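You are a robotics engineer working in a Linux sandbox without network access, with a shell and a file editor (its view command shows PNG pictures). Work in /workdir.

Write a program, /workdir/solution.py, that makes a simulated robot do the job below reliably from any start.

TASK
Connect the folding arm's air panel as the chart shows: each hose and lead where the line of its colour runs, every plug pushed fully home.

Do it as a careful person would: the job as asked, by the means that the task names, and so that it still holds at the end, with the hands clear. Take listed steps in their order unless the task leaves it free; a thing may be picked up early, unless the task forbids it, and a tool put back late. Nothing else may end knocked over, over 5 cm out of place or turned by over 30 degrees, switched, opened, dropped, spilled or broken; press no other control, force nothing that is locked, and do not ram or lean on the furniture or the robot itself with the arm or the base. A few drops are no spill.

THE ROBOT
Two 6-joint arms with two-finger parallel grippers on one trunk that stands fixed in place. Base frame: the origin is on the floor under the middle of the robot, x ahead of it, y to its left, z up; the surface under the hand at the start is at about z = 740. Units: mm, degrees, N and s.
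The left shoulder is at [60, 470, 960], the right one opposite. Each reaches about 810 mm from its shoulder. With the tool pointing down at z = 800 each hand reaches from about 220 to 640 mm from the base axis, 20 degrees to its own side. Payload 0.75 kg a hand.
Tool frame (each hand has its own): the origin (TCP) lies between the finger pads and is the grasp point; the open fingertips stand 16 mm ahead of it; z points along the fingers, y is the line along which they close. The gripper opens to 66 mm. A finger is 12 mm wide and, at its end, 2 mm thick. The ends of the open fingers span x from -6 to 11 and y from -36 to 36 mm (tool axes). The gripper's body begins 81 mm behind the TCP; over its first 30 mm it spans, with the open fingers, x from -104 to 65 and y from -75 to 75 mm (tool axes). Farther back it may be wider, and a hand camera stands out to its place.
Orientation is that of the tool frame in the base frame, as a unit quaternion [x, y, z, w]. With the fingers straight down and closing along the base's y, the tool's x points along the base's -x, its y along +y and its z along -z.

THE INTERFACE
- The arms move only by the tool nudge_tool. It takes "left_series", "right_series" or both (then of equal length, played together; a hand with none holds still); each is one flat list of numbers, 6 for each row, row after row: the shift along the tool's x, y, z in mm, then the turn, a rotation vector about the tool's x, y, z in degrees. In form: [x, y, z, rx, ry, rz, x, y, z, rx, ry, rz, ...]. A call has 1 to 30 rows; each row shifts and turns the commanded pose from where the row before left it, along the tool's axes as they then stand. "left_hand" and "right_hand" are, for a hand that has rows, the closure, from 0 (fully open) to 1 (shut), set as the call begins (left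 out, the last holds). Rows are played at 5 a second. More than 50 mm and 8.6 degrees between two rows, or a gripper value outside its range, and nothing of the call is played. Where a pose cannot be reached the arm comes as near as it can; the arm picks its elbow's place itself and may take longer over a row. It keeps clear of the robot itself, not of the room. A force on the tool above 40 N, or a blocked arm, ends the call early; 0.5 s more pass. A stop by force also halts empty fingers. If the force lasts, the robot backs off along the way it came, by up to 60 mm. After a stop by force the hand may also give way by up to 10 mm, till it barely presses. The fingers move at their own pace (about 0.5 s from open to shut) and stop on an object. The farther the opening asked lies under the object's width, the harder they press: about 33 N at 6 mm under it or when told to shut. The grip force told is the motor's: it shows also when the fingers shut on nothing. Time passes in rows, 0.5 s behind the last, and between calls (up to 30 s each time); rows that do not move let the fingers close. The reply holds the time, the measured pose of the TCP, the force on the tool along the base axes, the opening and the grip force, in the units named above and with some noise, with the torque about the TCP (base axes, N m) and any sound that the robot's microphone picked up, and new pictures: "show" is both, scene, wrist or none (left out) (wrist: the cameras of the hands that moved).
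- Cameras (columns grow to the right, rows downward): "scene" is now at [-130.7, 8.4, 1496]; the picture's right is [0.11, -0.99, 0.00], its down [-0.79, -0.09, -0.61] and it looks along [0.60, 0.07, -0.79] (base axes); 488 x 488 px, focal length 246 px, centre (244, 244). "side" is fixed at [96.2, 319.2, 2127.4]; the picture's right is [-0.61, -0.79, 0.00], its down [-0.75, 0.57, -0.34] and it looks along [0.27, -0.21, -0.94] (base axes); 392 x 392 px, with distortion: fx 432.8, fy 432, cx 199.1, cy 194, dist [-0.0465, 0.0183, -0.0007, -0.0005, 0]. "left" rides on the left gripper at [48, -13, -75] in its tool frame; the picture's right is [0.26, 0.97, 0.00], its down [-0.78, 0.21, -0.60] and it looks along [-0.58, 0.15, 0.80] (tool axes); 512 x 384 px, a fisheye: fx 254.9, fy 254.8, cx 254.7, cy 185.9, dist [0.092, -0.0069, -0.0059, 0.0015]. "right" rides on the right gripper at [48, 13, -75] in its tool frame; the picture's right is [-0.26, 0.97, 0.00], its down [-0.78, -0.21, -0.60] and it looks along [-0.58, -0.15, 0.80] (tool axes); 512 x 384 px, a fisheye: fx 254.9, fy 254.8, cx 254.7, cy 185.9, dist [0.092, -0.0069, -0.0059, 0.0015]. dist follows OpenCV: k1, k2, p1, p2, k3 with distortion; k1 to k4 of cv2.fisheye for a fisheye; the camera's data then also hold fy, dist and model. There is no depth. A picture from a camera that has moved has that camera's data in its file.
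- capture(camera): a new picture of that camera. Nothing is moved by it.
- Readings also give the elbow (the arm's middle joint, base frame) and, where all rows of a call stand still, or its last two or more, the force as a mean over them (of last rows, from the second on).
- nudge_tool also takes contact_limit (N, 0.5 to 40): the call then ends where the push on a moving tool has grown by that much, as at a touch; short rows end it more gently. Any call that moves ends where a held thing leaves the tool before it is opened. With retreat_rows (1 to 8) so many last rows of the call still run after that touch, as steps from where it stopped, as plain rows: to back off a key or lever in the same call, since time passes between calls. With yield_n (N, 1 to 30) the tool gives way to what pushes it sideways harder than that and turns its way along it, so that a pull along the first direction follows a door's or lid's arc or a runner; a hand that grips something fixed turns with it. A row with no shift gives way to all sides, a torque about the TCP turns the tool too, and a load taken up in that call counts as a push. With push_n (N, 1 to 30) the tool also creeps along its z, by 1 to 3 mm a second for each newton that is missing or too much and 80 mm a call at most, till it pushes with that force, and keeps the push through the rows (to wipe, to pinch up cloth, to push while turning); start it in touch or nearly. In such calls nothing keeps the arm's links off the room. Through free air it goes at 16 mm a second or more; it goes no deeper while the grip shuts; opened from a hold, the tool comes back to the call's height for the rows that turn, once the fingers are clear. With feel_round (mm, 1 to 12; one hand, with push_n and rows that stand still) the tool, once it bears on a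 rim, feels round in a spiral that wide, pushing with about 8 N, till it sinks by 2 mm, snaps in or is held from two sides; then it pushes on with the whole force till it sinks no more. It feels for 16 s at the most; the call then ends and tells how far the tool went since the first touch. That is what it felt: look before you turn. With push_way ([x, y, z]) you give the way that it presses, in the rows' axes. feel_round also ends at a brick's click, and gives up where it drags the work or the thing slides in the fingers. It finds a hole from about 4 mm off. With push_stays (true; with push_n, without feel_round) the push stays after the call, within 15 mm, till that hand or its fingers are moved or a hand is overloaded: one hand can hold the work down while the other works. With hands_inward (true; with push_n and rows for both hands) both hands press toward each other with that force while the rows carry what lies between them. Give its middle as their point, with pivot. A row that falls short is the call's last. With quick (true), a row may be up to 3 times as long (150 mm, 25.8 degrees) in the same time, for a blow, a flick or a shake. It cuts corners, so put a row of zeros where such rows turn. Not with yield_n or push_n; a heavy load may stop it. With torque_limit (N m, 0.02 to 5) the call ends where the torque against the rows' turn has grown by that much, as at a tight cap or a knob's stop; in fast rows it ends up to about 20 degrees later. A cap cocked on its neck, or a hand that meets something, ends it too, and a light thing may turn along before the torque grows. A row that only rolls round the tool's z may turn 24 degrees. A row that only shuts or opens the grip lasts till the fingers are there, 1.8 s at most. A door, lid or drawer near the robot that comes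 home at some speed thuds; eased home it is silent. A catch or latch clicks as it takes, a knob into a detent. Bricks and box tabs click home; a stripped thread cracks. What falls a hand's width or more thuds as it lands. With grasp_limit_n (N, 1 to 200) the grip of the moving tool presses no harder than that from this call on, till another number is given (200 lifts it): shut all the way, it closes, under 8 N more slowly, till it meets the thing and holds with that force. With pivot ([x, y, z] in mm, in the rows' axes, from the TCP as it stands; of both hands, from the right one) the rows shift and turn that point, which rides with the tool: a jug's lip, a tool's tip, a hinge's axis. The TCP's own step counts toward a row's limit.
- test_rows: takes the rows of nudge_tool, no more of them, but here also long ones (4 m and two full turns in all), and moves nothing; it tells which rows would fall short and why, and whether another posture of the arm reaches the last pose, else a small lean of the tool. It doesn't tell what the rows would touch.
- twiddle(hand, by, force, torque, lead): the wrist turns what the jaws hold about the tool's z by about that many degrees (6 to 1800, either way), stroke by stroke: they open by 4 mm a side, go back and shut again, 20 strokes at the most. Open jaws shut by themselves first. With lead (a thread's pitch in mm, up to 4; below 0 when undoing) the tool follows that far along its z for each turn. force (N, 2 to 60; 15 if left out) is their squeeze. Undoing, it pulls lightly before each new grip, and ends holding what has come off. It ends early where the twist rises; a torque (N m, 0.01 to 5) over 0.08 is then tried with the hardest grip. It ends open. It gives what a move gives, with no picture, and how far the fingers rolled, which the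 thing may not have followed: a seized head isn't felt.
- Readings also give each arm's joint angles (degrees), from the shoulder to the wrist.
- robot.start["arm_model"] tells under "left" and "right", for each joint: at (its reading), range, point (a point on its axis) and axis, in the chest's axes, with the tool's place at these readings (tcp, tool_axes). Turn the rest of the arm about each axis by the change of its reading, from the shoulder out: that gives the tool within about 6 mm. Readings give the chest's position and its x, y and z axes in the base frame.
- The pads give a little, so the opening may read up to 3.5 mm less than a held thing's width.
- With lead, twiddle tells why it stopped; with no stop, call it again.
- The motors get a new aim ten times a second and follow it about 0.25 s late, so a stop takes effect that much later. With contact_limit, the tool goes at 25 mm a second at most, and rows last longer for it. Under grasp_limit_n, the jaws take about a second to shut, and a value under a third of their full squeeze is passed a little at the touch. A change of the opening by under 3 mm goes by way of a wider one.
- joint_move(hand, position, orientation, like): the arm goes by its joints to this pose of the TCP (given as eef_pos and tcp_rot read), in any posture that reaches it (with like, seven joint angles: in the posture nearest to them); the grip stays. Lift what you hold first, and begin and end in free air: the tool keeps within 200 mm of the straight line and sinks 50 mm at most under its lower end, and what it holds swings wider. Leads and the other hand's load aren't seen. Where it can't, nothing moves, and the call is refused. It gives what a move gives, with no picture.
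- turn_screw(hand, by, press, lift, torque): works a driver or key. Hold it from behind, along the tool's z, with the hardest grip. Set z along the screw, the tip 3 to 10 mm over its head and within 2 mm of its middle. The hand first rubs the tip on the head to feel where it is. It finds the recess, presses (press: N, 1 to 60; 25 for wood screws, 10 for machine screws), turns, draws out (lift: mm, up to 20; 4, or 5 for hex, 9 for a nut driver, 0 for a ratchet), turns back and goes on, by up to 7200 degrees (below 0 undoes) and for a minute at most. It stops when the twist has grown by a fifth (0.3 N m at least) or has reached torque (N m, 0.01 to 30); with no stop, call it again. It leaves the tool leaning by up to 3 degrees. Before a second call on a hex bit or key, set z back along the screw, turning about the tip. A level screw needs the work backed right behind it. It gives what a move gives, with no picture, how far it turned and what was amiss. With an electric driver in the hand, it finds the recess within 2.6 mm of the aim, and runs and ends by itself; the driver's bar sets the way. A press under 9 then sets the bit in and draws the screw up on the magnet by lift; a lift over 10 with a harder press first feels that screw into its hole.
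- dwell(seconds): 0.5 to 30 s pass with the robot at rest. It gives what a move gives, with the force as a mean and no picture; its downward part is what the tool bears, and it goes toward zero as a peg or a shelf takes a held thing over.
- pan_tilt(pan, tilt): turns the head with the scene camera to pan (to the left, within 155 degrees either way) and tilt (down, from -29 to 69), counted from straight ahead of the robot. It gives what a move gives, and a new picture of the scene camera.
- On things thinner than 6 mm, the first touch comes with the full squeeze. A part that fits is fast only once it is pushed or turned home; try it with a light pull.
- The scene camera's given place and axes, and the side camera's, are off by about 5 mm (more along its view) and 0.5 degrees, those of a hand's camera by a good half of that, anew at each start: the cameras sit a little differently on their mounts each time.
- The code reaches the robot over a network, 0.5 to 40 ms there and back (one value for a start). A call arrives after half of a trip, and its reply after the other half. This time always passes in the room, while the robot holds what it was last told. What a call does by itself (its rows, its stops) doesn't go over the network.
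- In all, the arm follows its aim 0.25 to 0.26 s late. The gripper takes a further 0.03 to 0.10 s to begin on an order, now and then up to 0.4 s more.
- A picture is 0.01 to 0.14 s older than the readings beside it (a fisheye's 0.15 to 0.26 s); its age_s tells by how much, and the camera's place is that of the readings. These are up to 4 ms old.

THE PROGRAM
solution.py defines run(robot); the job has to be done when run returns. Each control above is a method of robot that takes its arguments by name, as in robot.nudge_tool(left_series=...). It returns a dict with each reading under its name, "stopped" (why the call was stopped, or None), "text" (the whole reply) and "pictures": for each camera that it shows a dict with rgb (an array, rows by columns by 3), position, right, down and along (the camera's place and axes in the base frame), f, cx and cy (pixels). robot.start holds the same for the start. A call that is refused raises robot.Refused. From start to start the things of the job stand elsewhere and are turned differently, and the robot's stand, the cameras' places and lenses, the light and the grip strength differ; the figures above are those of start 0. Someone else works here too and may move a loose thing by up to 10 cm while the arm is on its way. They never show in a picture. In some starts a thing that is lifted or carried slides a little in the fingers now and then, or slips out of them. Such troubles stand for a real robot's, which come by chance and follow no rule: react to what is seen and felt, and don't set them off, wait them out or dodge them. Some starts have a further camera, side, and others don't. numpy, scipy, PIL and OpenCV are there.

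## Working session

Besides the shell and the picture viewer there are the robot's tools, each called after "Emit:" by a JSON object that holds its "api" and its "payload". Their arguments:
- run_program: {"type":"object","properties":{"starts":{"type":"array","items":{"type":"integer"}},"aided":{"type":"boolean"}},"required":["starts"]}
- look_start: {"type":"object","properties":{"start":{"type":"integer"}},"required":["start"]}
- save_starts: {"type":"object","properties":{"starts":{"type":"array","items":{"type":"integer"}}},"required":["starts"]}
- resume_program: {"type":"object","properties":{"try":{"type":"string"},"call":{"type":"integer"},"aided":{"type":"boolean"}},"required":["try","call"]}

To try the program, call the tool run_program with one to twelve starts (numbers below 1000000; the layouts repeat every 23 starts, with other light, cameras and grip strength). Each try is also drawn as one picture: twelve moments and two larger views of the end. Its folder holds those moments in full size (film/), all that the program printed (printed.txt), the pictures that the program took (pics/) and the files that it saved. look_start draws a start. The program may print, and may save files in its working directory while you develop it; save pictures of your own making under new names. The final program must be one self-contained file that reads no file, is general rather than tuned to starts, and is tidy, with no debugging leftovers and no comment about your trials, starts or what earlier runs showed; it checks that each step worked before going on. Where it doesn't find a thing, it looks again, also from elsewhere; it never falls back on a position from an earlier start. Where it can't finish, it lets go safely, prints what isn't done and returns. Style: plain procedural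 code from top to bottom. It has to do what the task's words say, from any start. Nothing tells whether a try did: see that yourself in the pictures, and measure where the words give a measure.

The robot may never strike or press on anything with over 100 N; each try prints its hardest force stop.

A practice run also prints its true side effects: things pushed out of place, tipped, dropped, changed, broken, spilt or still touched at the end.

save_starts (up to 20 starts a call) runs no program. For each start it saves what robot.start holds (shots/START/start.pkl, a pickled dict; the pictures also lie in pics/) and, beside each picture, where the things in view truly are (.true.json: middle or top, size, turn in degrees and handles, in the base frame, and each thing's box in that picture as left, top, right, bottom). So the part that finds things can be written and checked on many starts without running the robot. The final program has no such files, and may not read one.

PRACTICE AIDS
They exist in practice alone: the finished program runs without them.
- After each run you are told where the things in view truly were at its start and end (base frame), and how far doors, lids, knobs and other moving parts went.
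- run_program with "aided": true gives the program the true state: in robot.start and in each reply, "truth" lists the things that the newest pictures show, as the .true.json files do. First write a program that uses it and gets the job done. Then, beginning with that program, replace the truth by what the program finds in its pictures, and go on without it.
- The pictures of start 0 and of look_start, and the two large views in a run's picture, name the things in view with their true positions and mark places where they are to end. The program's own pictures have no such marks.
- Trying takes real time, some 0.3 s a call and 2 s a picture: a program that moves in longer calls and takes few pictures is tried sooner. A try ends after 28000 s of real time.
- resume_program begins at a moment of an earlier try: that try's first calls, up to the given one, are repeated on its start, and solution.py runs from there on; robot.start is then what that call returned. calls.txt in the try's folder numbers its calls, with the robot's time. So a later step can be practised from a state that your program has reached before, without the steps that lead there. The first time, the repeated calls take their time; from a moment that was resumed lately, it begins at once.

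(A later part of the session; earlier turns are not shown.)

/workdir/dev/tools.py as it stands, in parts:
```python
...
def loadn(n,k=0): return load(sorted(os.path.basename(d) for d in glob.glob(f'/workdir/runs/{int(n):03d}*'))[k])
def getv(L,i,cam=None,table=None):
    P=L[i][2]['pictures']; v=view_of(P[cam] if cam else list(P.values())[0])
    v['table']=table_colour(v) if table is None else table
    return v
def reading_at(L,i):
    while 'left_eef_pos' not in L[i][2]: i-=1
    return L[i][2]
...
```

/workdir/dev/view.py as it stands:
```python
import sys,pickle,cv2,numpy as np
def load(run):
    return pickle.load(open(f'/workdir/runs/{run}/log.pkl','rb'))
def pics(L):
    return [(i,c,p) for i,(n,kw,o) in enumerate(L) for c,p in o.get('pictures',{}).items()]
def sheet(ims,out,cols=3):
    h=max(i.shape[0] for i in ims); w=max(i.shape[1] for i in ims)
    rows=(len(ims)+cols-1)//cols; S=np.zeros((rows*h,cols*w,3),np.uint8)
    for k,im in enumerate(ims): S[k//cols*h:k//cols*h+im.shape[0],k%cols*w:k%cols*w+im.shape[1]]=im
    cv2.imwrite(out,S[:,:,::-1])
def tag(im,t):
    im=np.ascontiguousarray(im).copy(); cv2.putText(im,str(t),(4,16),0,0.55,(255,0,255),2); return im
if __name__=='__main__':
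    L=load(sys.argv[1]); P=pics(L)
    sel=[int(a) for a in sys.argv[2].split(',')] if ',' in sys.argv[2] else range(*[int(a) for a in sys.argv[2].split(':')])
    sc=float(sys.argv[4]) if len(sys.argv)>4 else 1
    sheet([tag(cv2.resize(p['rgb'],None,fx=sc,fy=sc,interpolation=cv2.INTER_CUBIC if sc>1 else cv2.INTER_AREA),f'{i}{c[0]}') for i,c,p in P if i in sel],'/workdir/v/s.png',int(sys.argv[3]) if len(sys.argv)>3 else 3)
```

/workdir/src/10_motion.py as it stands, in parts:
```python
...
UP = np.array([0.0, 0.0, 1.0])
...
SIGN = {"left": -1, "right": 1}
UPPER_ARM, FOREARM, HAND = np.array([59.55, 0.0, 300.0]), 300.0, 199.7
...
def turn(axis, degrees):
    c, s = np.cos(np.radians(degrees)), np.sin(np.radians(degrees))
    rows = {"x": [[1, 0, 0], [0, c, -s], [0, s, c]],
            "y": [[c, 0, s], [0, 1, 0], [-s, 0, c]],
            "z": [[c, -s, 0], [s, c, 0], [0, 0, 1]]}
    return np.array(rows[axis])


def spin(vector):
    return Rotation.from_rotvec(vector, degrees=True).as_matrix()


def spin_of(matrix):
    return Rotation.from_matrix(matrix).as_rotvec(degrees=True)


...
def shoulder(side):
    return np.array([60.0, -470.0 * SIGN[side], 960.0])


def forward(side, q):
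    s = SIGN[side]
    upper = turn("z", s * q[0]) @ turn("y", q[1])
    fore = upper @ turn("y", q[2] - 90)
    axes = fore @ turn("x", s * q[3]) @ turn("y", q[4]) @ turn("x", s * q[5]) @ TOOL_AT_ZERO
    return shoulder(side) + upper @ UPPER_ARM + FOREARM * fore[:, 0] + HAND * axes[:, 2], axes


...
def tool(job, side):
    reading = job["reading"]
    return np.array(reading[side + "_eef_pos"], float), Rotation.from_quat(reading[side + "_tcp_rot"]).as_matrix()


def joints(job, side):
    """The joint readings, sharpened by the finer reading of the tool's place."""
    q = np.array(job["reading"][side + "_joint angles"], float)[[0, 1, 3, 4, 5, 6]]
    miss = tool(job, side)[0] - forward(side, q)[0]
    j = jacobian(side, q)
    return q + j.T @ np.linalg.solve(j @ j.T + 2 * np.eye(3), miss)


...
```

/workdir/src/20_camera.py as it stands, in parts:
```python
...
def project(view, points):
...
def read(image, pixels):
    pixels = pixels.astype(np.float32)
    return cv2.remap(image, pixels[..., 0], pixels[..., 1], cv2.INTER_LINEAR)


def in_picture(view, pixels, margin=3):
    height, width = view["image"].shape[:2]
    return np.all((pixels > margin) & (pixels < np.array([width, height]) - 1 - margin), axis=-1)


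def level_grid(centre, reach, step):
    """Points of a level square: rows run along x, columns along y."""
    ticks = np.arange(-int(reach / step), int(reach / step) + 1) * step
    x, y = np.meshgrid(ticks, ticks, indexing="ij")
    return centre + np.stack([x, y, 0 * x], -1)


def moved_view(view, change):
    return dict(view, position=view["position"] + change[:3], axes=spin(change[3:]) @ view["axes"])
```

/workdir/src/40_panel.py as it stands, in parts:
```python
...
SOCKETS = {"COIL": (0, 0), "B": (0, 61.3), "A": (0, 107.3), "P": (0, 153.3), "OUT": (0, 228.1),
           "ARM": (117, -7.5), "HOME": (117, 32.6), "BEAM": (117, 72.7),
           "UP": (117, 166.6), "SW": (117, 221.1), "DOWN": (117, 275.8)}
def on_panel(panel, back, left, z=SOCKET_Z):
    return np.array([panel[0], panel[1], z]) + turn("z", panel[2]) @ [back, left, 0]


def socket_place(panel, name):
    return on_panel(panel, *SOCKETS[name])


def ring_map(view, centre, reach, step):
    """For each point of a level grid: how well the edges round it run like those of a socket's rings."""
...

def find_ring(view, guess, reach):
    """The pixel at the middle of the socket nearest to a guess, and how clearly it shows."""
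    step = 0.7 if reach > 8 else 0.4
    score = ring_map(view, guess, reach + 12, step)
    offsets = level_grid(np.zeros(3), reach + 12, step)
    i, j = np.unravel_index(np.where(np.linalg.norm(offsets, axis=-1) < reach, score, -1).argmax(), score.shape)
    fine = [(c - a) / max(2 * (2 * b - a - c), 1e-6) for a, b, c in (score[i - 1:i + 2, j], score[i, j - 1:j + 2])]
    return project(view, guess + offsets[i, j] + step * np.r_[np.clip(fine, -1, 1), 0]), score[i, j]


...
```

View /workdir/v/s.png

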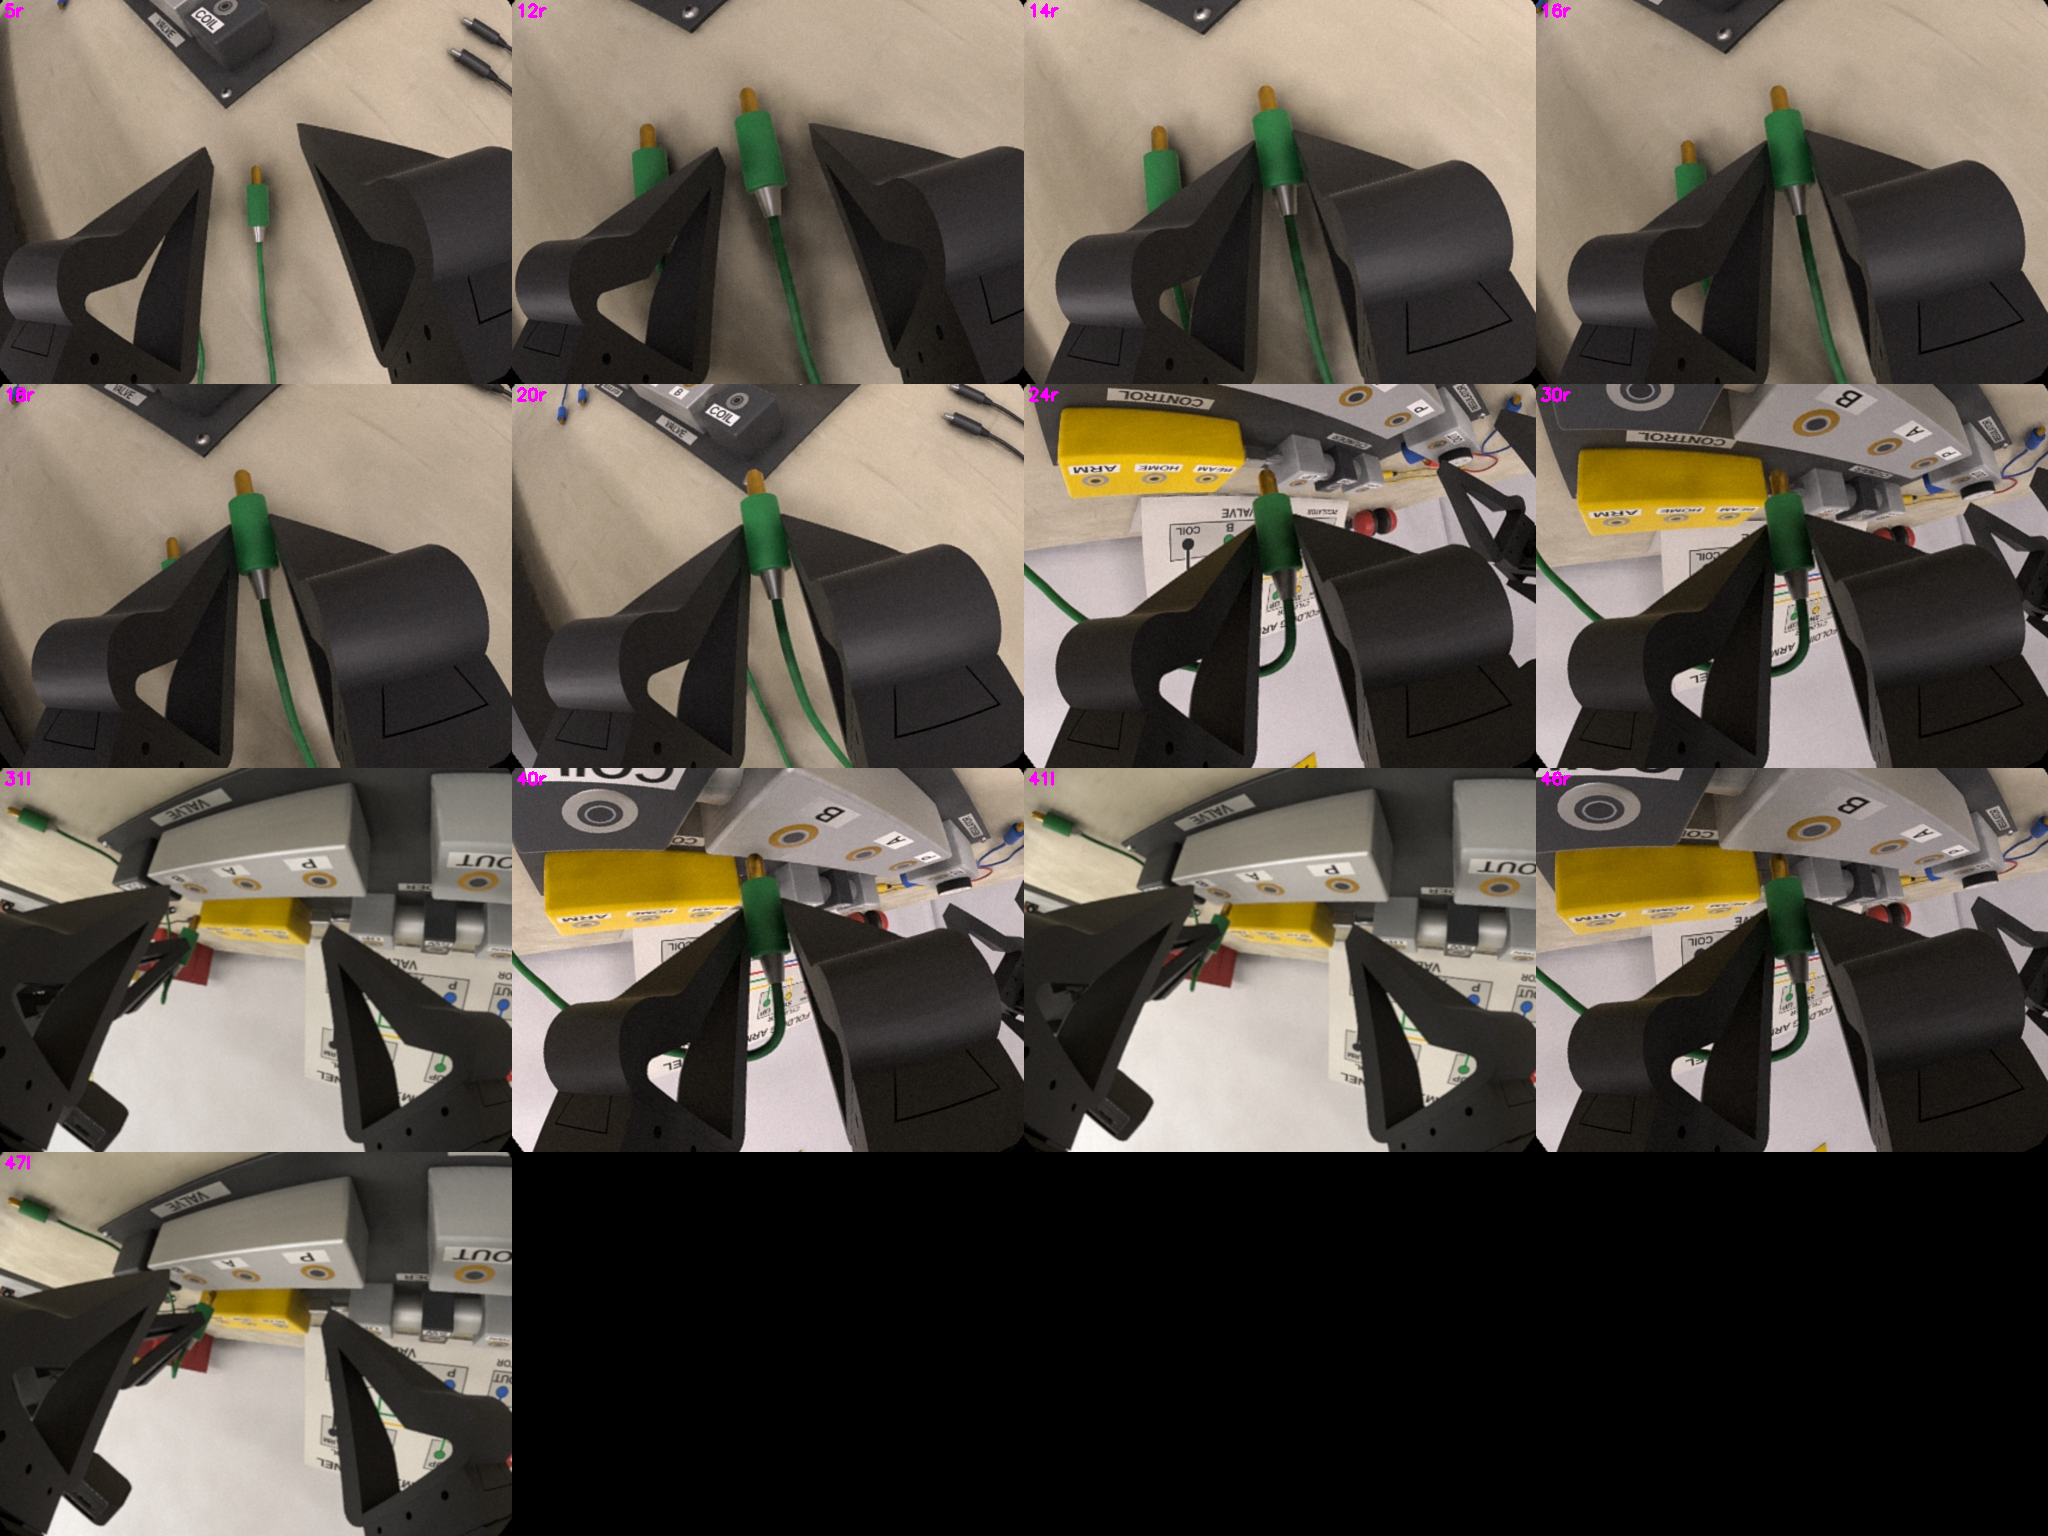

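```bash
cd /workdir; python3 - <<'EOF'
s=open('/workdir/src/40_panel.py').read()
i=s.index('def find_ring(')
s=s[:i]+'''def find_rings(view, centre, reach, step):
    """The pixels at the middle of all that looks like a socket."""
    score = ring_map(view, centre, reach, step)
    grid = level_grid(centre, reach, step)
    peaks = (score > 0.4) & (score == cv2.dilate(score, np.ones((21, 21))))
    i, j = np.nonzero(peaks[1:-1, 1:-1]) + np.ones((2, 1), int)
    fine = [(c - a) / np.maximum(2 * (2 * score[i, j] - a - c), 1e-6)
            for a, c in ((score[i - 1, j], score[i + 1, j]), (score[i, j - 1], score[i, j + 1]))]
    pixels = project(view, grid[i, j] + step * np.stack(fine + [0 * i], -1))
    return pixels[in_picture(view, pixels, 6)]


def match_rings(view, places, rings, doubt):
    """The likeliest pairing of sockets with rings, for a view whose pose is in doubt by so much."""
    expected = project(view, places)
    slopes = np.stack([project(moved_view(view, 0.01 * e), places) - expected for e in np.eye(6)], -1) / 0.01
    gaps = rings[None] - expected[:, None]
    best = (0.0, [])
    for first in np.ndindex(*gaps.shape[:2]):
        change, spread, pairs, merit, pair = np.zeros(6), np.diag(doubt**2), [], 0.0, first
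        while True:
            scatter = slopes @ spread @ slopes.transpose(0, 2, 1) + 2.0**2 * np.eye(2)
            left = gaps - (slopes @ change)[:, None]
            surprise = np.einsum("srj,sjk,srk->sr", left, np.linalg.inv(scatter), left)
            for socket, ring in pairs:
                surprise[socket], surprise[:, ring] = np.inf, np.inf
            if pairs:
                pair = np.unravel_index(surprise.argmin(), surprise.shape)
            if surprise[pair] > 14:
                break
            gain = spread @ slopes[pair[0]].T @ np.linalg.inv(scatter[pair[0]])
            change, spread = change + gain @ left[pair], spread - gain @ slopes[pair[0]] @ spread
            merit += 15 - surprise[pair]
            pairs.append(pair)
        best = max(best, (merit, pairs))
    return best[1]


def locate(view, panel, names, doubt=(12, 12, 6, 3, 3, 3)):
    """Correct a view's pose by the sockets that it shows. Gives the view and the names of those sockets."""
    doubt, change, seen = np.array(doubt, float), np.zeros(6), []
    for share, step in ((1.0, 0.8), (0.3, 0.55)):
        moved = moved_view(view, change)
        near = [name for name in names if in_picture(moved, project(moved, socket_place(panel, name)), -90 * share)]
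        places = np.array([socket_place(panel, name) for name in near]).reshape(-1, 3)
        rings = find_rings(moved, on_panel(panel, 58, 134), 205, step)
        pairs = match_rings(moved, places, rings, share * doubt)
        if not pairs:
            break
        which, ring = np.array(pairs).T
        seen = [near[k] for k in which]
        change = least_squares(lambda x: np.r_[np.ravel(project(moved_view(view, x), places[which]) - rings[ring]) / 0.3,
                                               x / doubt], change, loss="soft_l1").x
    return moved_view(view, change), seen
'''
open('/workdir/src/40_panel.py','w').write(s)
EOF
cat > dev/t4.py <<'EOF'
from tools import *
import time
panel=np.array([452,-35,0.])
for n in (4,6,7):
  L=loadn(n)
  for i,c,p in pics(L):
    if c not in SIGN: continue
    v=getv(L,i,c,table=np.array([170,155,130.])); t=time.time()
    w,names=locate(v,panel,SOCKETS)
    if len(names)>0:
        e=0
        print(n,i,c[0],len(names),w['position']-v['position'],spin_of(w['axes']@v['axes'].T),round(time.time()-t,2),joints({'reading':reading_at(L,i)},c).round(0))
EOF
cd dev; python3 t4.py
```

```text
4 0 r 5 [ 6.63 -1.26 -2.2 ] [0.43 3.64 0.76] 0.28 [56. 35. 56. -0. 90. 56.]
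4 0 l 4 [ 0.13 -8.21 -3.06] [-2.55  2.28  0.75] 0.23 [ 18.  -6. 110.   0.  77.  18.]
4 2 r 8 [ 4.95 -1.42  0.09] [0.52 3.28 0.1 ] 0.21 [52. 36. 67. -3. 61. 13.]
4 4 r 10 [ 4.91 -4.33  0.57] [ 0.13  2.89 -0.37] 0.21 [53. 43. 65. -6. 44. 12.]
4 6 r 8 [ 6.5  -4.65  0.93] [-0.06  2.4  -0.84] 0.2 [51. 43. 71. -2. 20.  2.]
4 8 r 6 [ 3.89 -2.37  1.27] [ 0.05  1.94 -1.67] 0.19 [ 45.  42.  81. -12.  15.  14.]
4 10 r 7 [ 4.04 -4.89  0.19] [-0.01  2.17 -1.06] 0.2 [46. 45. 69. -3. 14.  3.]
4 12 r 3 [ 4.81 -3.16  0.18] [ 0.05  2.52 -1.43] 0.19 [ 50.  37.  82. -28.  41.  58.]
4 14 r 9 [1.71 6.79 2.44] [2.06 1.77 0.03] 0.21 [ 33.  33.  87.  39.  41. -73.]
4 16 r 3 [15.24 -1.79  3.26] [-0.32 -0.25 -3.09] 0.19 [ 52.  32. 103. -92.   5.  97.]
4 18 r 11 [ 6.01 -0.85 -3.98] [ 0.14  2.65 -0.36] 0.21 [51. 24. 84. -5. 43.  8.]
4 20 r 8 [ 4.58 -3.12 -5.45] [ 0.76  1.68 -0.29] 0.2 [ 47.  29.  86.  28.  20. 144.]
4 22 r 8 [ 3.06 -3.11 -3.36] [ 0.97  1.84 -0.73] 0.2 [ 44.  37.  85.  29.  16. 144.]
4 24 r 9 [ 0.85 -2.16 -2.93] [ 1.13  1.95 -0.45] 0.19 [ 38.  41.  76.  33.  22. 137.]
4 26 r 8 [ 3.33 -4.83 -2.73] [ 0.93  1.89 -0.23] 0.18 [ 43.  48.  68.  43.  14. 131.]
4 28 r 7 [ 6.3  -4.88 -0.95] [ 1.5   1.65 -0.72] 0.19 [ 49.  43.  79.  50.  16. 121.]
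4 30 r 6 [ 1.97 -1.94 -6.34] [ 1.17  2.13 -0.2 ] 0.2 [ 46.  25.  85.  11.  41. 160.]
4 33 r 9 [4.25 5.76 2.5 ] [ 0.83  3.17 -1.07] 0.22 [ 47.  28.  98.  -0.  52. -13.]
4 39 l 7 [-3.05  1.18  3.76] [-1.63  3.06  1.32] 0.22 [33. 32. 74. -0. 75.  3.]
4 41 l 7 [-1.79  3.77  3.39] [-1.21  3.08  1.11] 0.21 [37. 32. 81. -1. 47.  2.]
4 43 l 6 [-7.63  2.9  -0.34] [-1.12  0.97  1.26] 0.23 [32. 33. 87. -3. 24.  4.]
4 45 l 5 [-4.32  5.73 -0.65] [-0.84  0.7   1.4 ] 0.21 [39. 37. 87.  2. 12. -3.]
4 47 l 7 [2.36 3.74 3.21] [-1.04  2.53  1.64] 0.21 [43. 29. 97.  3. 25. -4.]
4 49 l 8 [-0.24 -4.02  3.93] [-1.96  2.13  0.65] 0.2 [ 24.  28.  98.  45.  43. -87.]
4 51 l 9 [0.14 3.49 0.12] [-0.94  3.11  0.9 ] 0.22 [39. 22. 93.  5. 36. -9.]
4 53 l 8 [-2.49 -0.19  2.08] [-1.9   1.5   0.69] 0.22 [ 33.  24. 100.  62.  22.  99.]
4 55 l 7 [-5.17 -0.9   2.83] [-1.92  2.    0.94] 0.23 [ 28.  35.  88.  46.  22. 120.]
4 57 l 6 [-3.24  2.61  0.75] [-0.76  2.74  1.03] 0.2 [ 36.  40.  81.  47.  14. 125.]
4 59 l 7 [1.03 2.01 3.73] [-1.61  1.78  1.11] 0.21 [ 40.  33.  96.  54.  16. 113.]
4 61 l 8 [-6.9  -2.07 -1.21] [-1.66  1.65  0.84] 0.21 [ 32.  23.  86.  12.  54. 146.]
4 64 l 1 [ -8.57 -12.53   2.23] [-2.07  0.5  -0.96] 0.2 [12. 53. 55. -0. 72.  2.]
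4 69 r 6 [5.52 6.91 1.83] [2.69 0.93 0.26] 0.21 [ 35.  15.  99.  64.  48. -93.]
4 71 r 5 [5.71 6.95 1.48] [2.82 0.92 0.31] 0.21 [ 35.  16.  99.  64.  48. -93.]
4 75 r 5 [6.85 6.73 0.87] [2.95 1.05 0.37] 0.2 [ 35.  16.  98.  64.  48. -93.]
4 76 l 6 [3.5  4.14 1.07] [-0.58  3.24  0.73] 0.21 [ 49.  36.  66.   0.  77. -41.]
4 78 r 5 [5.47 6.83 1.29] [2.85 0.89 0.29] 0.21 [ 35.  16.  98.  64.  48. -93.]
4 79 l 3 [-5.72  7.09  0.4 ] [-0.96  0.87  0.82] 0.21 [49. 36. 67. -0. 77. 48.]
6 0 r 5 [ 6.63 -1.26 -2.2 ] [0.43 3.64 0.76] 0.22 [56. 35. 56. -0. 90. 56.]
6 0 l 4 [ 0.13 -8.21 -3.06] [-2.55  2.28  0.75] 0.21 [ 18.  -6. 110.   0.  77.  18.]
6 3 r 2 [3.56 7.54 1.1 ] [ 2.2  -1.07 -1.12] 0.2 [ 35.   9. 130.  94.  19.  66.]
6 22 r 1 [6.2  4.88 1.77] [ 2.47 -1.66 -0.59] 0.2 [ 35.  13. 130. 104.  20.  54.]
6 25 r 8 [ 8.83 -3.98  1.4 ] [-0.45  2.04 -1.68] 0.21 [ 53.  38.  85. -16.  13.  20.]
6 28 r 8 [ 9.24 -4.05  2.09] [-0.54  2.   -1.85] 0.2 [ 53.  39.  86. -21.  11.  24.]
6 31 l 10 [ 1.46 -2.62  1.97] [-1.73  2.71  0.86] 0.2 [ 31.  16. 111.  34.  34. -64.]
7 0 r 5 [ 6.63 -1.26 -2.2 ] [0.43 3.64 0.76] 0.2 [56. 35. 56. -0. 90. 56.]
7 0 l 4 [ 0.13 -8.21 -3.06] [-2.55  2.28  0.75] 0.19 [ 18.  -6. 110.   0.  77.  18.]
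7 4 r 1 [9.04 4.56 2.34] [ 2.8  -1.88 -0.96] 0.18 [ 35.  19. 130. 118.  22.  39.]
7 5 r 1 [9.08 4.52 2.33] [ 2.78 -1.88 -0.97] 0.19 [ 35.  19. 130. 118.  22.  39.]
7 20 r 1 [9.79 3.3  2.12] [ 2.24 -2.46 -1.  ] 0.22 [ 41.  14. 135. 145.  16.  25.]
7 24 r 8 [15.01 -3.65  3.46] [ 0.3  -0.22 -3.3 ] 0.21 [  54.   37.   90. -102.    5.  104.]
7 26 r 7 [15.31 -3.05  4.37] [ 0.48 -0.28 -3.39] 0.2 [  54.   40.   90. -107.    5.  110.]
7 28 r 8 [14.54 -4.24  3.46] [ 0.27 -0.53 -3.07] 0.2 [ 54.  40.  89. -98.   5. 100.]
7 30 r 8 [14.18 -3.72  3.99] [ 0.52 -0.05 -3.53] 0.2 [  54.   40.   89. -103.    6.  106.]
7 31 l 6 [11.33  1.01  6.11] [-2.33 -0.19  2.23] 0.2 [  47.   24.  120. -168.    8.  169.]
7 35 r 7 [15.64 -2.68  5.89] [ 0.68 -0.47 -3.18] 0.2 [  54.   42.   89. -119.    6.  121.]
7 36 l 5 [11.39  0.83  6.12] [-2.28 -0.19  2.26] 0.2 [  47.   24.  120. -168.    8.  169.]
7 40 r 8 [15.98 -2.18  6.39] [ 0.77 -0.58 -3.16] 0.21 [  54.   43.   89. -125.    7.  127.]
7 41 l 5 [11.16  1.03  5.91] [-2.31 -0.28  2.18] 0.2 [  47.   24.  120. -167.    8.  169.]
7 46 r 7 [15.62 -2.33  6.8 ] [ 1.07 -0.71 -2.92] 0.23 [  54.   44.   88. -135.    8.  137.]
7 47 l 6 [11.33  0.97  6.04] [-2.29 -0.26  2.24] 0.21 [  47.   24.  120. -167.    8.  169.]
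```

```bash
cd /workdir/dev; cat > cal.py <<'EOF'
from tools import *
panel=np.array([452,-35,0.])
OBS=[]
for n in (4,6,7):
  L=loadn(n)
  for i,c,p in pics(L):
    if c not in SIGN or (i==0 and n!=4) or (n==7 and i>36 and c=='right'): continue
    v=getv(L,i,c,table=np.array([170,155,130.]))
    w,names=locate(v,panel,SOCKETS)
    if len(names)<3: continue
    rings=find_rings(w,on_panel(panel,58,134),205,0.55)
    px={k:rings[np.linalg.norm(rings-project(w,socket_place(panel,k)),axis=1).argmin()] for k in names}
    r=reading_at(L,i); q=joints({'reading':r},c)
    # previous posture
    qp=q
    for j in range(i-1,-1,-1):
        qq=joints({'reading':reading_at(L,j)},c)
        if abs(qq[0]-q[0])>0.3: qp=qq; break
    for k in ('image','rgb'): v.pop(k)
    OBS.append(dict(n=n,i=i,side=c,v=v,px=px,q=q,tool=tool({'reading':r},c),dq=np.sign(q-qp)))
pickle.dump(OBS,open('/workdir/v/obs.pkl','wb')); print(len(OBS))
EOF
python3 cal.py
cat > cal2.py <<'EOF'
from tools import *
OBS=pickle.load(open('/workdir/v/obs.pkl','rb'))
def chain(side,q):
    s=SIGN[side]; R1=turn('z',s*q[0]); R2=R1@turn('y',q[1]); R3=R2@turn('y',q[2]-90); R4=R3@turn('x',s*q[3]); R5=R4@turn('y',q[4])
    p1=shoulder(side); p3=p1+R2@UPPER_ARM; p5=p3+FOREARM*R3[:,0]
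    return np.array([p1,p1,p3,p5,p5,p5]),np.array([s*UP,R1[:,1],R2[:,1],s*R3[:,0],R4[:,1],s*R5[:,0]])
def loads(side,q):
    P,A=chain(side,q); p,R=forward(side,q)
    masses=[(0.8,(P[1]+P[2])/2,2),(0.7,(P[2]+P[3])/2,3),(0.9,p+R@[0,0,-120],6)]
    t=np.zeros(6)
    for m,c,k in masses: t[:k]+=np.einsum('jk,jk->j',np.cross(c-P[:k],-9.81e-3*m*UP),A[:k])
    return t
for o in OBS: o['t']=loads(o['side'],o['q'])
print(np.array([o['t'] for o in OBS]).mean(0),np.array([o['t'] for o in OBS]).std(0))
def fit(use,verbose=False):
    sizes=dict(off=6,comp=6,back=6,cam=6,dirw=1,base=6); sig=dict(off=2,comp=2,back=1,cam=np.array([3,3,3,.4,.4,.4]),dirw=0.5,base=np.array([3,3,3,.4,.4,.4]))
    def unpack(x):
        out={}; k=3+22
        for s in SIGN:
            d={n:np.zeros(sizes[n]) for n in sizes}
            for n in use: d[n]=x[k:k+sizes[n]]; k+=sizes[n]
            out[s]=d
        return out
    names=list(SOCKETS)
    def cam(o,d):
        q=o['q']+d['off']+d['comp']*o['t']+d['back']*np.tanh(o['t']/0.05); q[0]+=d['dirw'][0]*o['dq'][0]
        p,R=forward(o['side'],q); p0,R0=forward(o['side'],o['q']); pr,Rr=o['tool']
        p=p+pr-p0; R=R@R0.T@Rr
        p=shoulder(o['side'])+spin(d['base'][3:])@(p-shoulder(o['side']))+d['base'][:3]; R=spin(d['base'][3:])@R
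        v=o['v']; return dict(v,position=p+R@((v['position']-pr)@Rr+d['cam'][:3]),axes=R@spin(d['cam'][3:])@Rr.T@v['axes'])
    def res(x,show=False):
        P=unpack(x); r=[x[3:25]/0.5]
        S={n:on_panel(x[:3],*(np.array(SOCKETS[n])+x[3+2*k:5+2*k])) for k,n in enumerate(names)}
        E=[]
        for o in OBS:
            w=cam(o,P[o['side']]); X=np.array([S[n] for n in o['px']]); e=project(w,X)-np.array(list(o['px'].values()))
            e=e*np.linalg.norm(X-w['position'],axis=1)[:,None]/255
            r.append(e.ravel()/np.sqrt(len(X))/0.5); E.append(np.linalg.norm(e,axis=1).mean())
        if show: print('  mm err',np.array(E).round(1) if verbose else '',np.mean(E).round(2))
        for s in SIGN:
            for n in use: r.append(P[s][n]/sig[n])
        return np.concatenate(r)
    x=np.zeros(25+2*sum(sizes[n] for n in use)); x[:3]=452,-35,0
    s=least_squares(res,x,max_nfev=12); print(use,s.cost,s.x[:3]); res(s.x,True)
    for k,d in unpack(s.x).items(): print('  ',k,{n:d[n] for n in use})
fit(['off','cam']); fit(['off','comp','cam']); fit(['off','comp','back','cam'],True); fit(['off','comp','back','cam','dirw'],True)
EOF
time python3 cal2.py
```

```text
48
[ 0.    7.49  3.49 -0.06  0.12 -0.  ] [0.   0.96 0.32 0.14 0.28 0.  ]
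['off', 'cam'] 2359.0068427085203 [448.18 -32.12   0.48]
  mm err  1.91
   left {'off': array([-0.51, -0.59,  0.6 ,  2.82,  2.11, -0.3 ]), 'cam': array([ 1.96,  1.96, -4.77,  0.3 , -0.32,  0.  ])}
   right {'off': array([-0.5 , -0.09, -0.36,  3.22,  2.05, -1.8 ]), 'cam': array([-1.91, -0.  , -0.94,  0.03,  0.24, -0.06])}
['off', 'comp', 'cam'] 2270.0769946459122 [445.56 -29.49   0.88]
  mm err  1.89
   left {'off': array([-0.47, -1.7 , -1.17,  2.89,  1.41, -0.06]), 'comp': array([ 0.  ,  0.02,  0.92,  1.21,  0.15, -0.  ]), 'cam': array([ 3.01,  2.84, -3.04,  0.42, -0.52, -0.03])}
   right {'off': array([-0.1 ,  0.24, -1.76,  3.2 ,  2.01, -1.86]), 'comp': array([ 0.  , -0.02,  0.36, -0.44, -0.43,  0.  ]), 'cam': array([-1.97, -0.34, -0.88,  0.04,  0.25, -0.05])}
['off', 'comp', 'back', 'cam'] 2257.394731353734 [445.31 -29.66   0.87]
  mm err [ 0.8  1.6  0.9  1.2  0.9  1.9  1.2  0.8  1.8  1.   1.7  1.4  1.1  1.9  1.6  2.1  1.6  1.  15.4  1.9  1.2  2.3  2.4  3.   2.7  2.5  3.2  4.4  2.   2.8  1.4  1.1  1.1
  2.8  1.1  3.5  1.   0.9  1.7  0.6  0.8  0.9  1.   0.7  0.7  0.7  0.8  0.7] 1.87
   left {'off': array([-0.48, -1.39, -1.15,  2.9 ,  1.25, -0.11]), 'comp': array([-0.  ,  0.02,  1.02,  2.7 , -0.78, -0.  ]), 'back': array([ 0.  , -0.35, -0.29, -0.38,  0.37, -0.  ]), 'cam': array([ 3.09,  2.47, -2.92,  0.38, -0.49, -0.02])}
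   right {'off': array([-0.1 ,  0.33, -1.55,  3.22,  2.1 , -1.85]), 'comp': array([ 0.  , -0.03,  0.38, -0.16, -0.94,  0.  ]), 'back': array([-0.  ,  0.08, -0.39, -0.09,  0.15, -0.  ]), 'cam': array([-1.76, -0.29, -1.57,  0.02,  0.2 , -0.05])}
['off', 'comp', 'back', 'cam', 'dirw'] 2238.7526993590714 [446.77 -30.33   0.83]
  mm err [ 0.9  1.7  1.2  1.1  1.5  1.3  1.5  1.1  1.4  1.   1.5  1.7  0.8  1.6  1.8  1.8  1.6  1.2 15.4  1.5  1.9  1.7  2.2  2.6  2.5  2.4  2.8  4.3  1.8  2.7  1.4  1.1  1.1
  2.9  1.   3.6  1.   0.9  2.   0.5  0.8  0.8  1.   0.6  0.7  0.6  0.7  0.5] 1.82
   left {'off': array([-0.5 , -0.95, -1.52,  2.91,  1.3 , -0.17]), 'comp': array([-0.  , -0.02,  1.04,  3.12, -0.5 ,  0.  ]), 'back': array([-0.  , -0.24, -0.38, -0.41,  0.3 , -0.  ]), 'cam': array([ 2.85,  2.56, -2.97,  0.44, -0.48, -0.01]), 'dirw': array([-0.08])}
   right {'off': array([-0.2 ,  0.5 , -1.8 ,  3.12,  2.08, -1.84]), 'comp': array([-0.  , -0.05,  0.43, -0.75, -0.84,  0.  ]), 'back': array([-0.  ,  0.13, -0.45, -0.  ,  0.11,  0.  ]), 'cam': array([-1.81, -0.51, -1.41, -0.05,  0.22, -0.05]), 'dirw': array([-0.04])}
real	0m9.886s
user	0m11.583s
sys	0m0.054s
```

```bash
cd /workdir/dev; sed -i "s/^for o in OBS: o\['t'\]/print([(o['n'],o['i'],o['side']) for o in OBS][17:20]); OBS.pop(18)\nfor o in OBS: o['t']/; s/^fit(\['off','cam'\]).*/fit(['off','cam'],True); fit(['off','comp','cam']); fit(['off','cam','base'],True); fit(['off','comp','back','cam'],True); fit(['off','comp','back','cam','dirw','base'],True)/" cal2.py; python3 cal2.py
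```

```text
[(4, 33, 'right'), (4, 39, 'left'), (4, 41, 'left')]
[ 0.    7.49  3.49 -0.06  0.12 -0.  ] [0.   0.97 0.32 0.14 0.28 0.  ]
['off', 'cam'] 344.10937526231817 [450.41 -33.71   0.23]
  mm err [1.  1.5 0.4 1.3 0.6 1.5 0.9 0.6 1.5 0.5 1.8 1.2 0.8 1.5 1.6 1.7 1.9 1.7 1.2 1.8 1.3 3.2 1.1 1.3 0.9 2.2 4.1 3.2 3.1 0.9 0.5 0.6 1.6 0.6 2.1 1.  1.1 0.9 0.4 0.5 0.6 0.7
 0.6 0.7 0.5 0.6 0.5] 1.28
   left {'off': array([-0.52, -0.42,  0.21,  2.61,  2.06, -0.22]), 'cam': array([ 0.45,  2.87, -4.52,  0.46,  0.2 , -0.06])}
   right {'off': array([-0.78, -0.11, -0.35,  3.24,  2.05, -1.79]), 'cam': array([-1.84, -0.03, -1.15,  0.  ,  0.25, -0.06])}
['off', 'comp', 'cam'] 291.00535516900663 [448.07 -31.19   0.54]
  mm err  1.23
   left {'off': array([-0.48, -1.79, -0.55,  2.54,  1.49, -0.02]), 'comp': array([-0.  ,  0.08,  0.58, -0.55, -0.21, -0.  ]), 'cam': array([ 1.09,  3.43, -3.44,  0.54,  0.11, -0.08])}
   right {'off': array([-0.42,  0.13, -1.61,  3.21,  2.01, -1.82]), 'comp': array([ 0.  , -0.01,  0.32, -0.49, -0.43, -0.  ]), 'cam': array([-1.97, -0.27, -1.12,  0.03,  0.29, -0.05])}
['off', 'cam', 'base'] 309.05101299920034 [451.89 -35.23   0.15]
  mm err [1.4 1.6 0.5 1.4 0.6 1.4 1.1 0.5 1.  0.6 1.6 1.  0.6 1.3 1.5 1.6 1.7 1.6 1.  1.8 1.4 3.  1.3 1.5 0.9 1.9 4.1 3.1 2.9 0.9 0.5 0.6 1.4 0.5 1.8 0.8 0.9 0.8 0.3 0.5 0.6 0.8
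 0.6 0.6 0.6 0.5 0.6] 1.22
   left {'off': array([-0.67,  1.22, -0.01,  2.43,  1.97, -0.3 ]), 'cam': array([ 0.13,  2.72, -3.87,  0.36,  0.22, -0.05]), 'base': array([-0.06, -2.3 ,  1.51, -1.01, -0.89,  0.03])}
   right {'off': array([-1.09,  0.46, -0.19,  3.14,  2.03, -1.95]), 'cam': array([-1.82, -0.33, -1.35, -0.04,  0.25, -0.06]), 'base': array([ 0.06,  2.3 ,  2.89,  0.45, -0.09, -0.04])}
['off', 'comp', 'back', 'cam'] 283.636018809772 [447.71 -31.26   0.55]
  mm err [0.8 1.7 0.8 1.  0.7 1.5 0.9 0.8 1.7 0.9 1.5 1.1 1.  1.8 1.3 2.  1.7 1.  0.6 1.1 1.5 2.2 1.8 1.5 1.3 2.8 4.  2.7 2.1 0.9 0.5 0.6 1.  0.6 1.8 0.9 0.8 1.4 0.4 0.6 0.7 0.9
 0.6 0.5 0.7 0.7 0.6] 1.23
   left {'off': array([-0.48, -1.44, -0.49,  2.55,  1.44, -0.04]), 'comp': array([-0.  ,  0.08,  0.62,  1.33, -0.48, -0.  ]), 'back': array([-0.  , -0.36, -0.12, -0.42,  0.13,  0.  ]), 'cam': array([ 1.11,  3.17, -3.38,  0.52,  0.09, -0.08])}
   right {'off': array([-0.41,  0.22, -1.41,  3.23,  2.1 , -1.81]), 'comp': array([ 0.  , -0.02,  0.34, -0.16, -0.9 , -0.  ]), 'back': array([ 0.  ,  0.06, -0.35, -0.11,  0.14,  0.  ]), 'cam': array([-1.8 , -0.2 , -1.75,  0.01,  0.24, -0.05])}
['off', 'comp', 'back', 'cam', 'dirw', 'base'] 213.34174422158875 [450.56 -34.     0.37]
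  mm err [1.  1.7 0.7 0.9 0.8 0.9 1.6 0.6 1.  0.9 1.3 1.2 0.4 1.1 1.6 1.5 1.7 0.4 0.7 0.8 1.3 1.8 1.  1.  1.4 1.8 3.9 2.  2.  0.9 0.7 0.7 0.7 0.7 1.5 0.6 0.4 2.1 0.5 0.4 0.7 0.8
 0.4 0.3 0.4 0.4 0.4] 1.06
   left {'off': array([-0.57,  0.34, -1.32,  2.43,  1.41, -0.13]), 'comp': array([0.  , 0.02, 0.72, 2.48, 0.02, 0.  ]), 'back': array([-0.  ,  0.08, -0.33, -0.44,  0.  , -0.  ]), 'cam': array([ 0.57,  3.35, -2.89,  0.55,  0.1 , -0.06]), 'dirw': array([-0.11]), 'base': array([-0.04, -2.34,  0.14, -0.92, -0.94,  0.02])}
   right {'off': array([-0.87,  0.81, -1.4 ,  3.01,  2.  , -2.  ]), 'comp': array([-0.  , -0.01,  0.41, -0.77, -0.64,  0.  ]), 'back': array([-0.  ,  0.2 , -0.35,  0.11,  0.04, -0.  ]), 'cam': array([-2.12, -0.9 , -1.6 , -0.09,  0.32, -0.06]), 'dirw': array([-0.04]), 'base': array([ 0.04,  2.34,  0.75,  0.87, -0.34, -0.04])}
```

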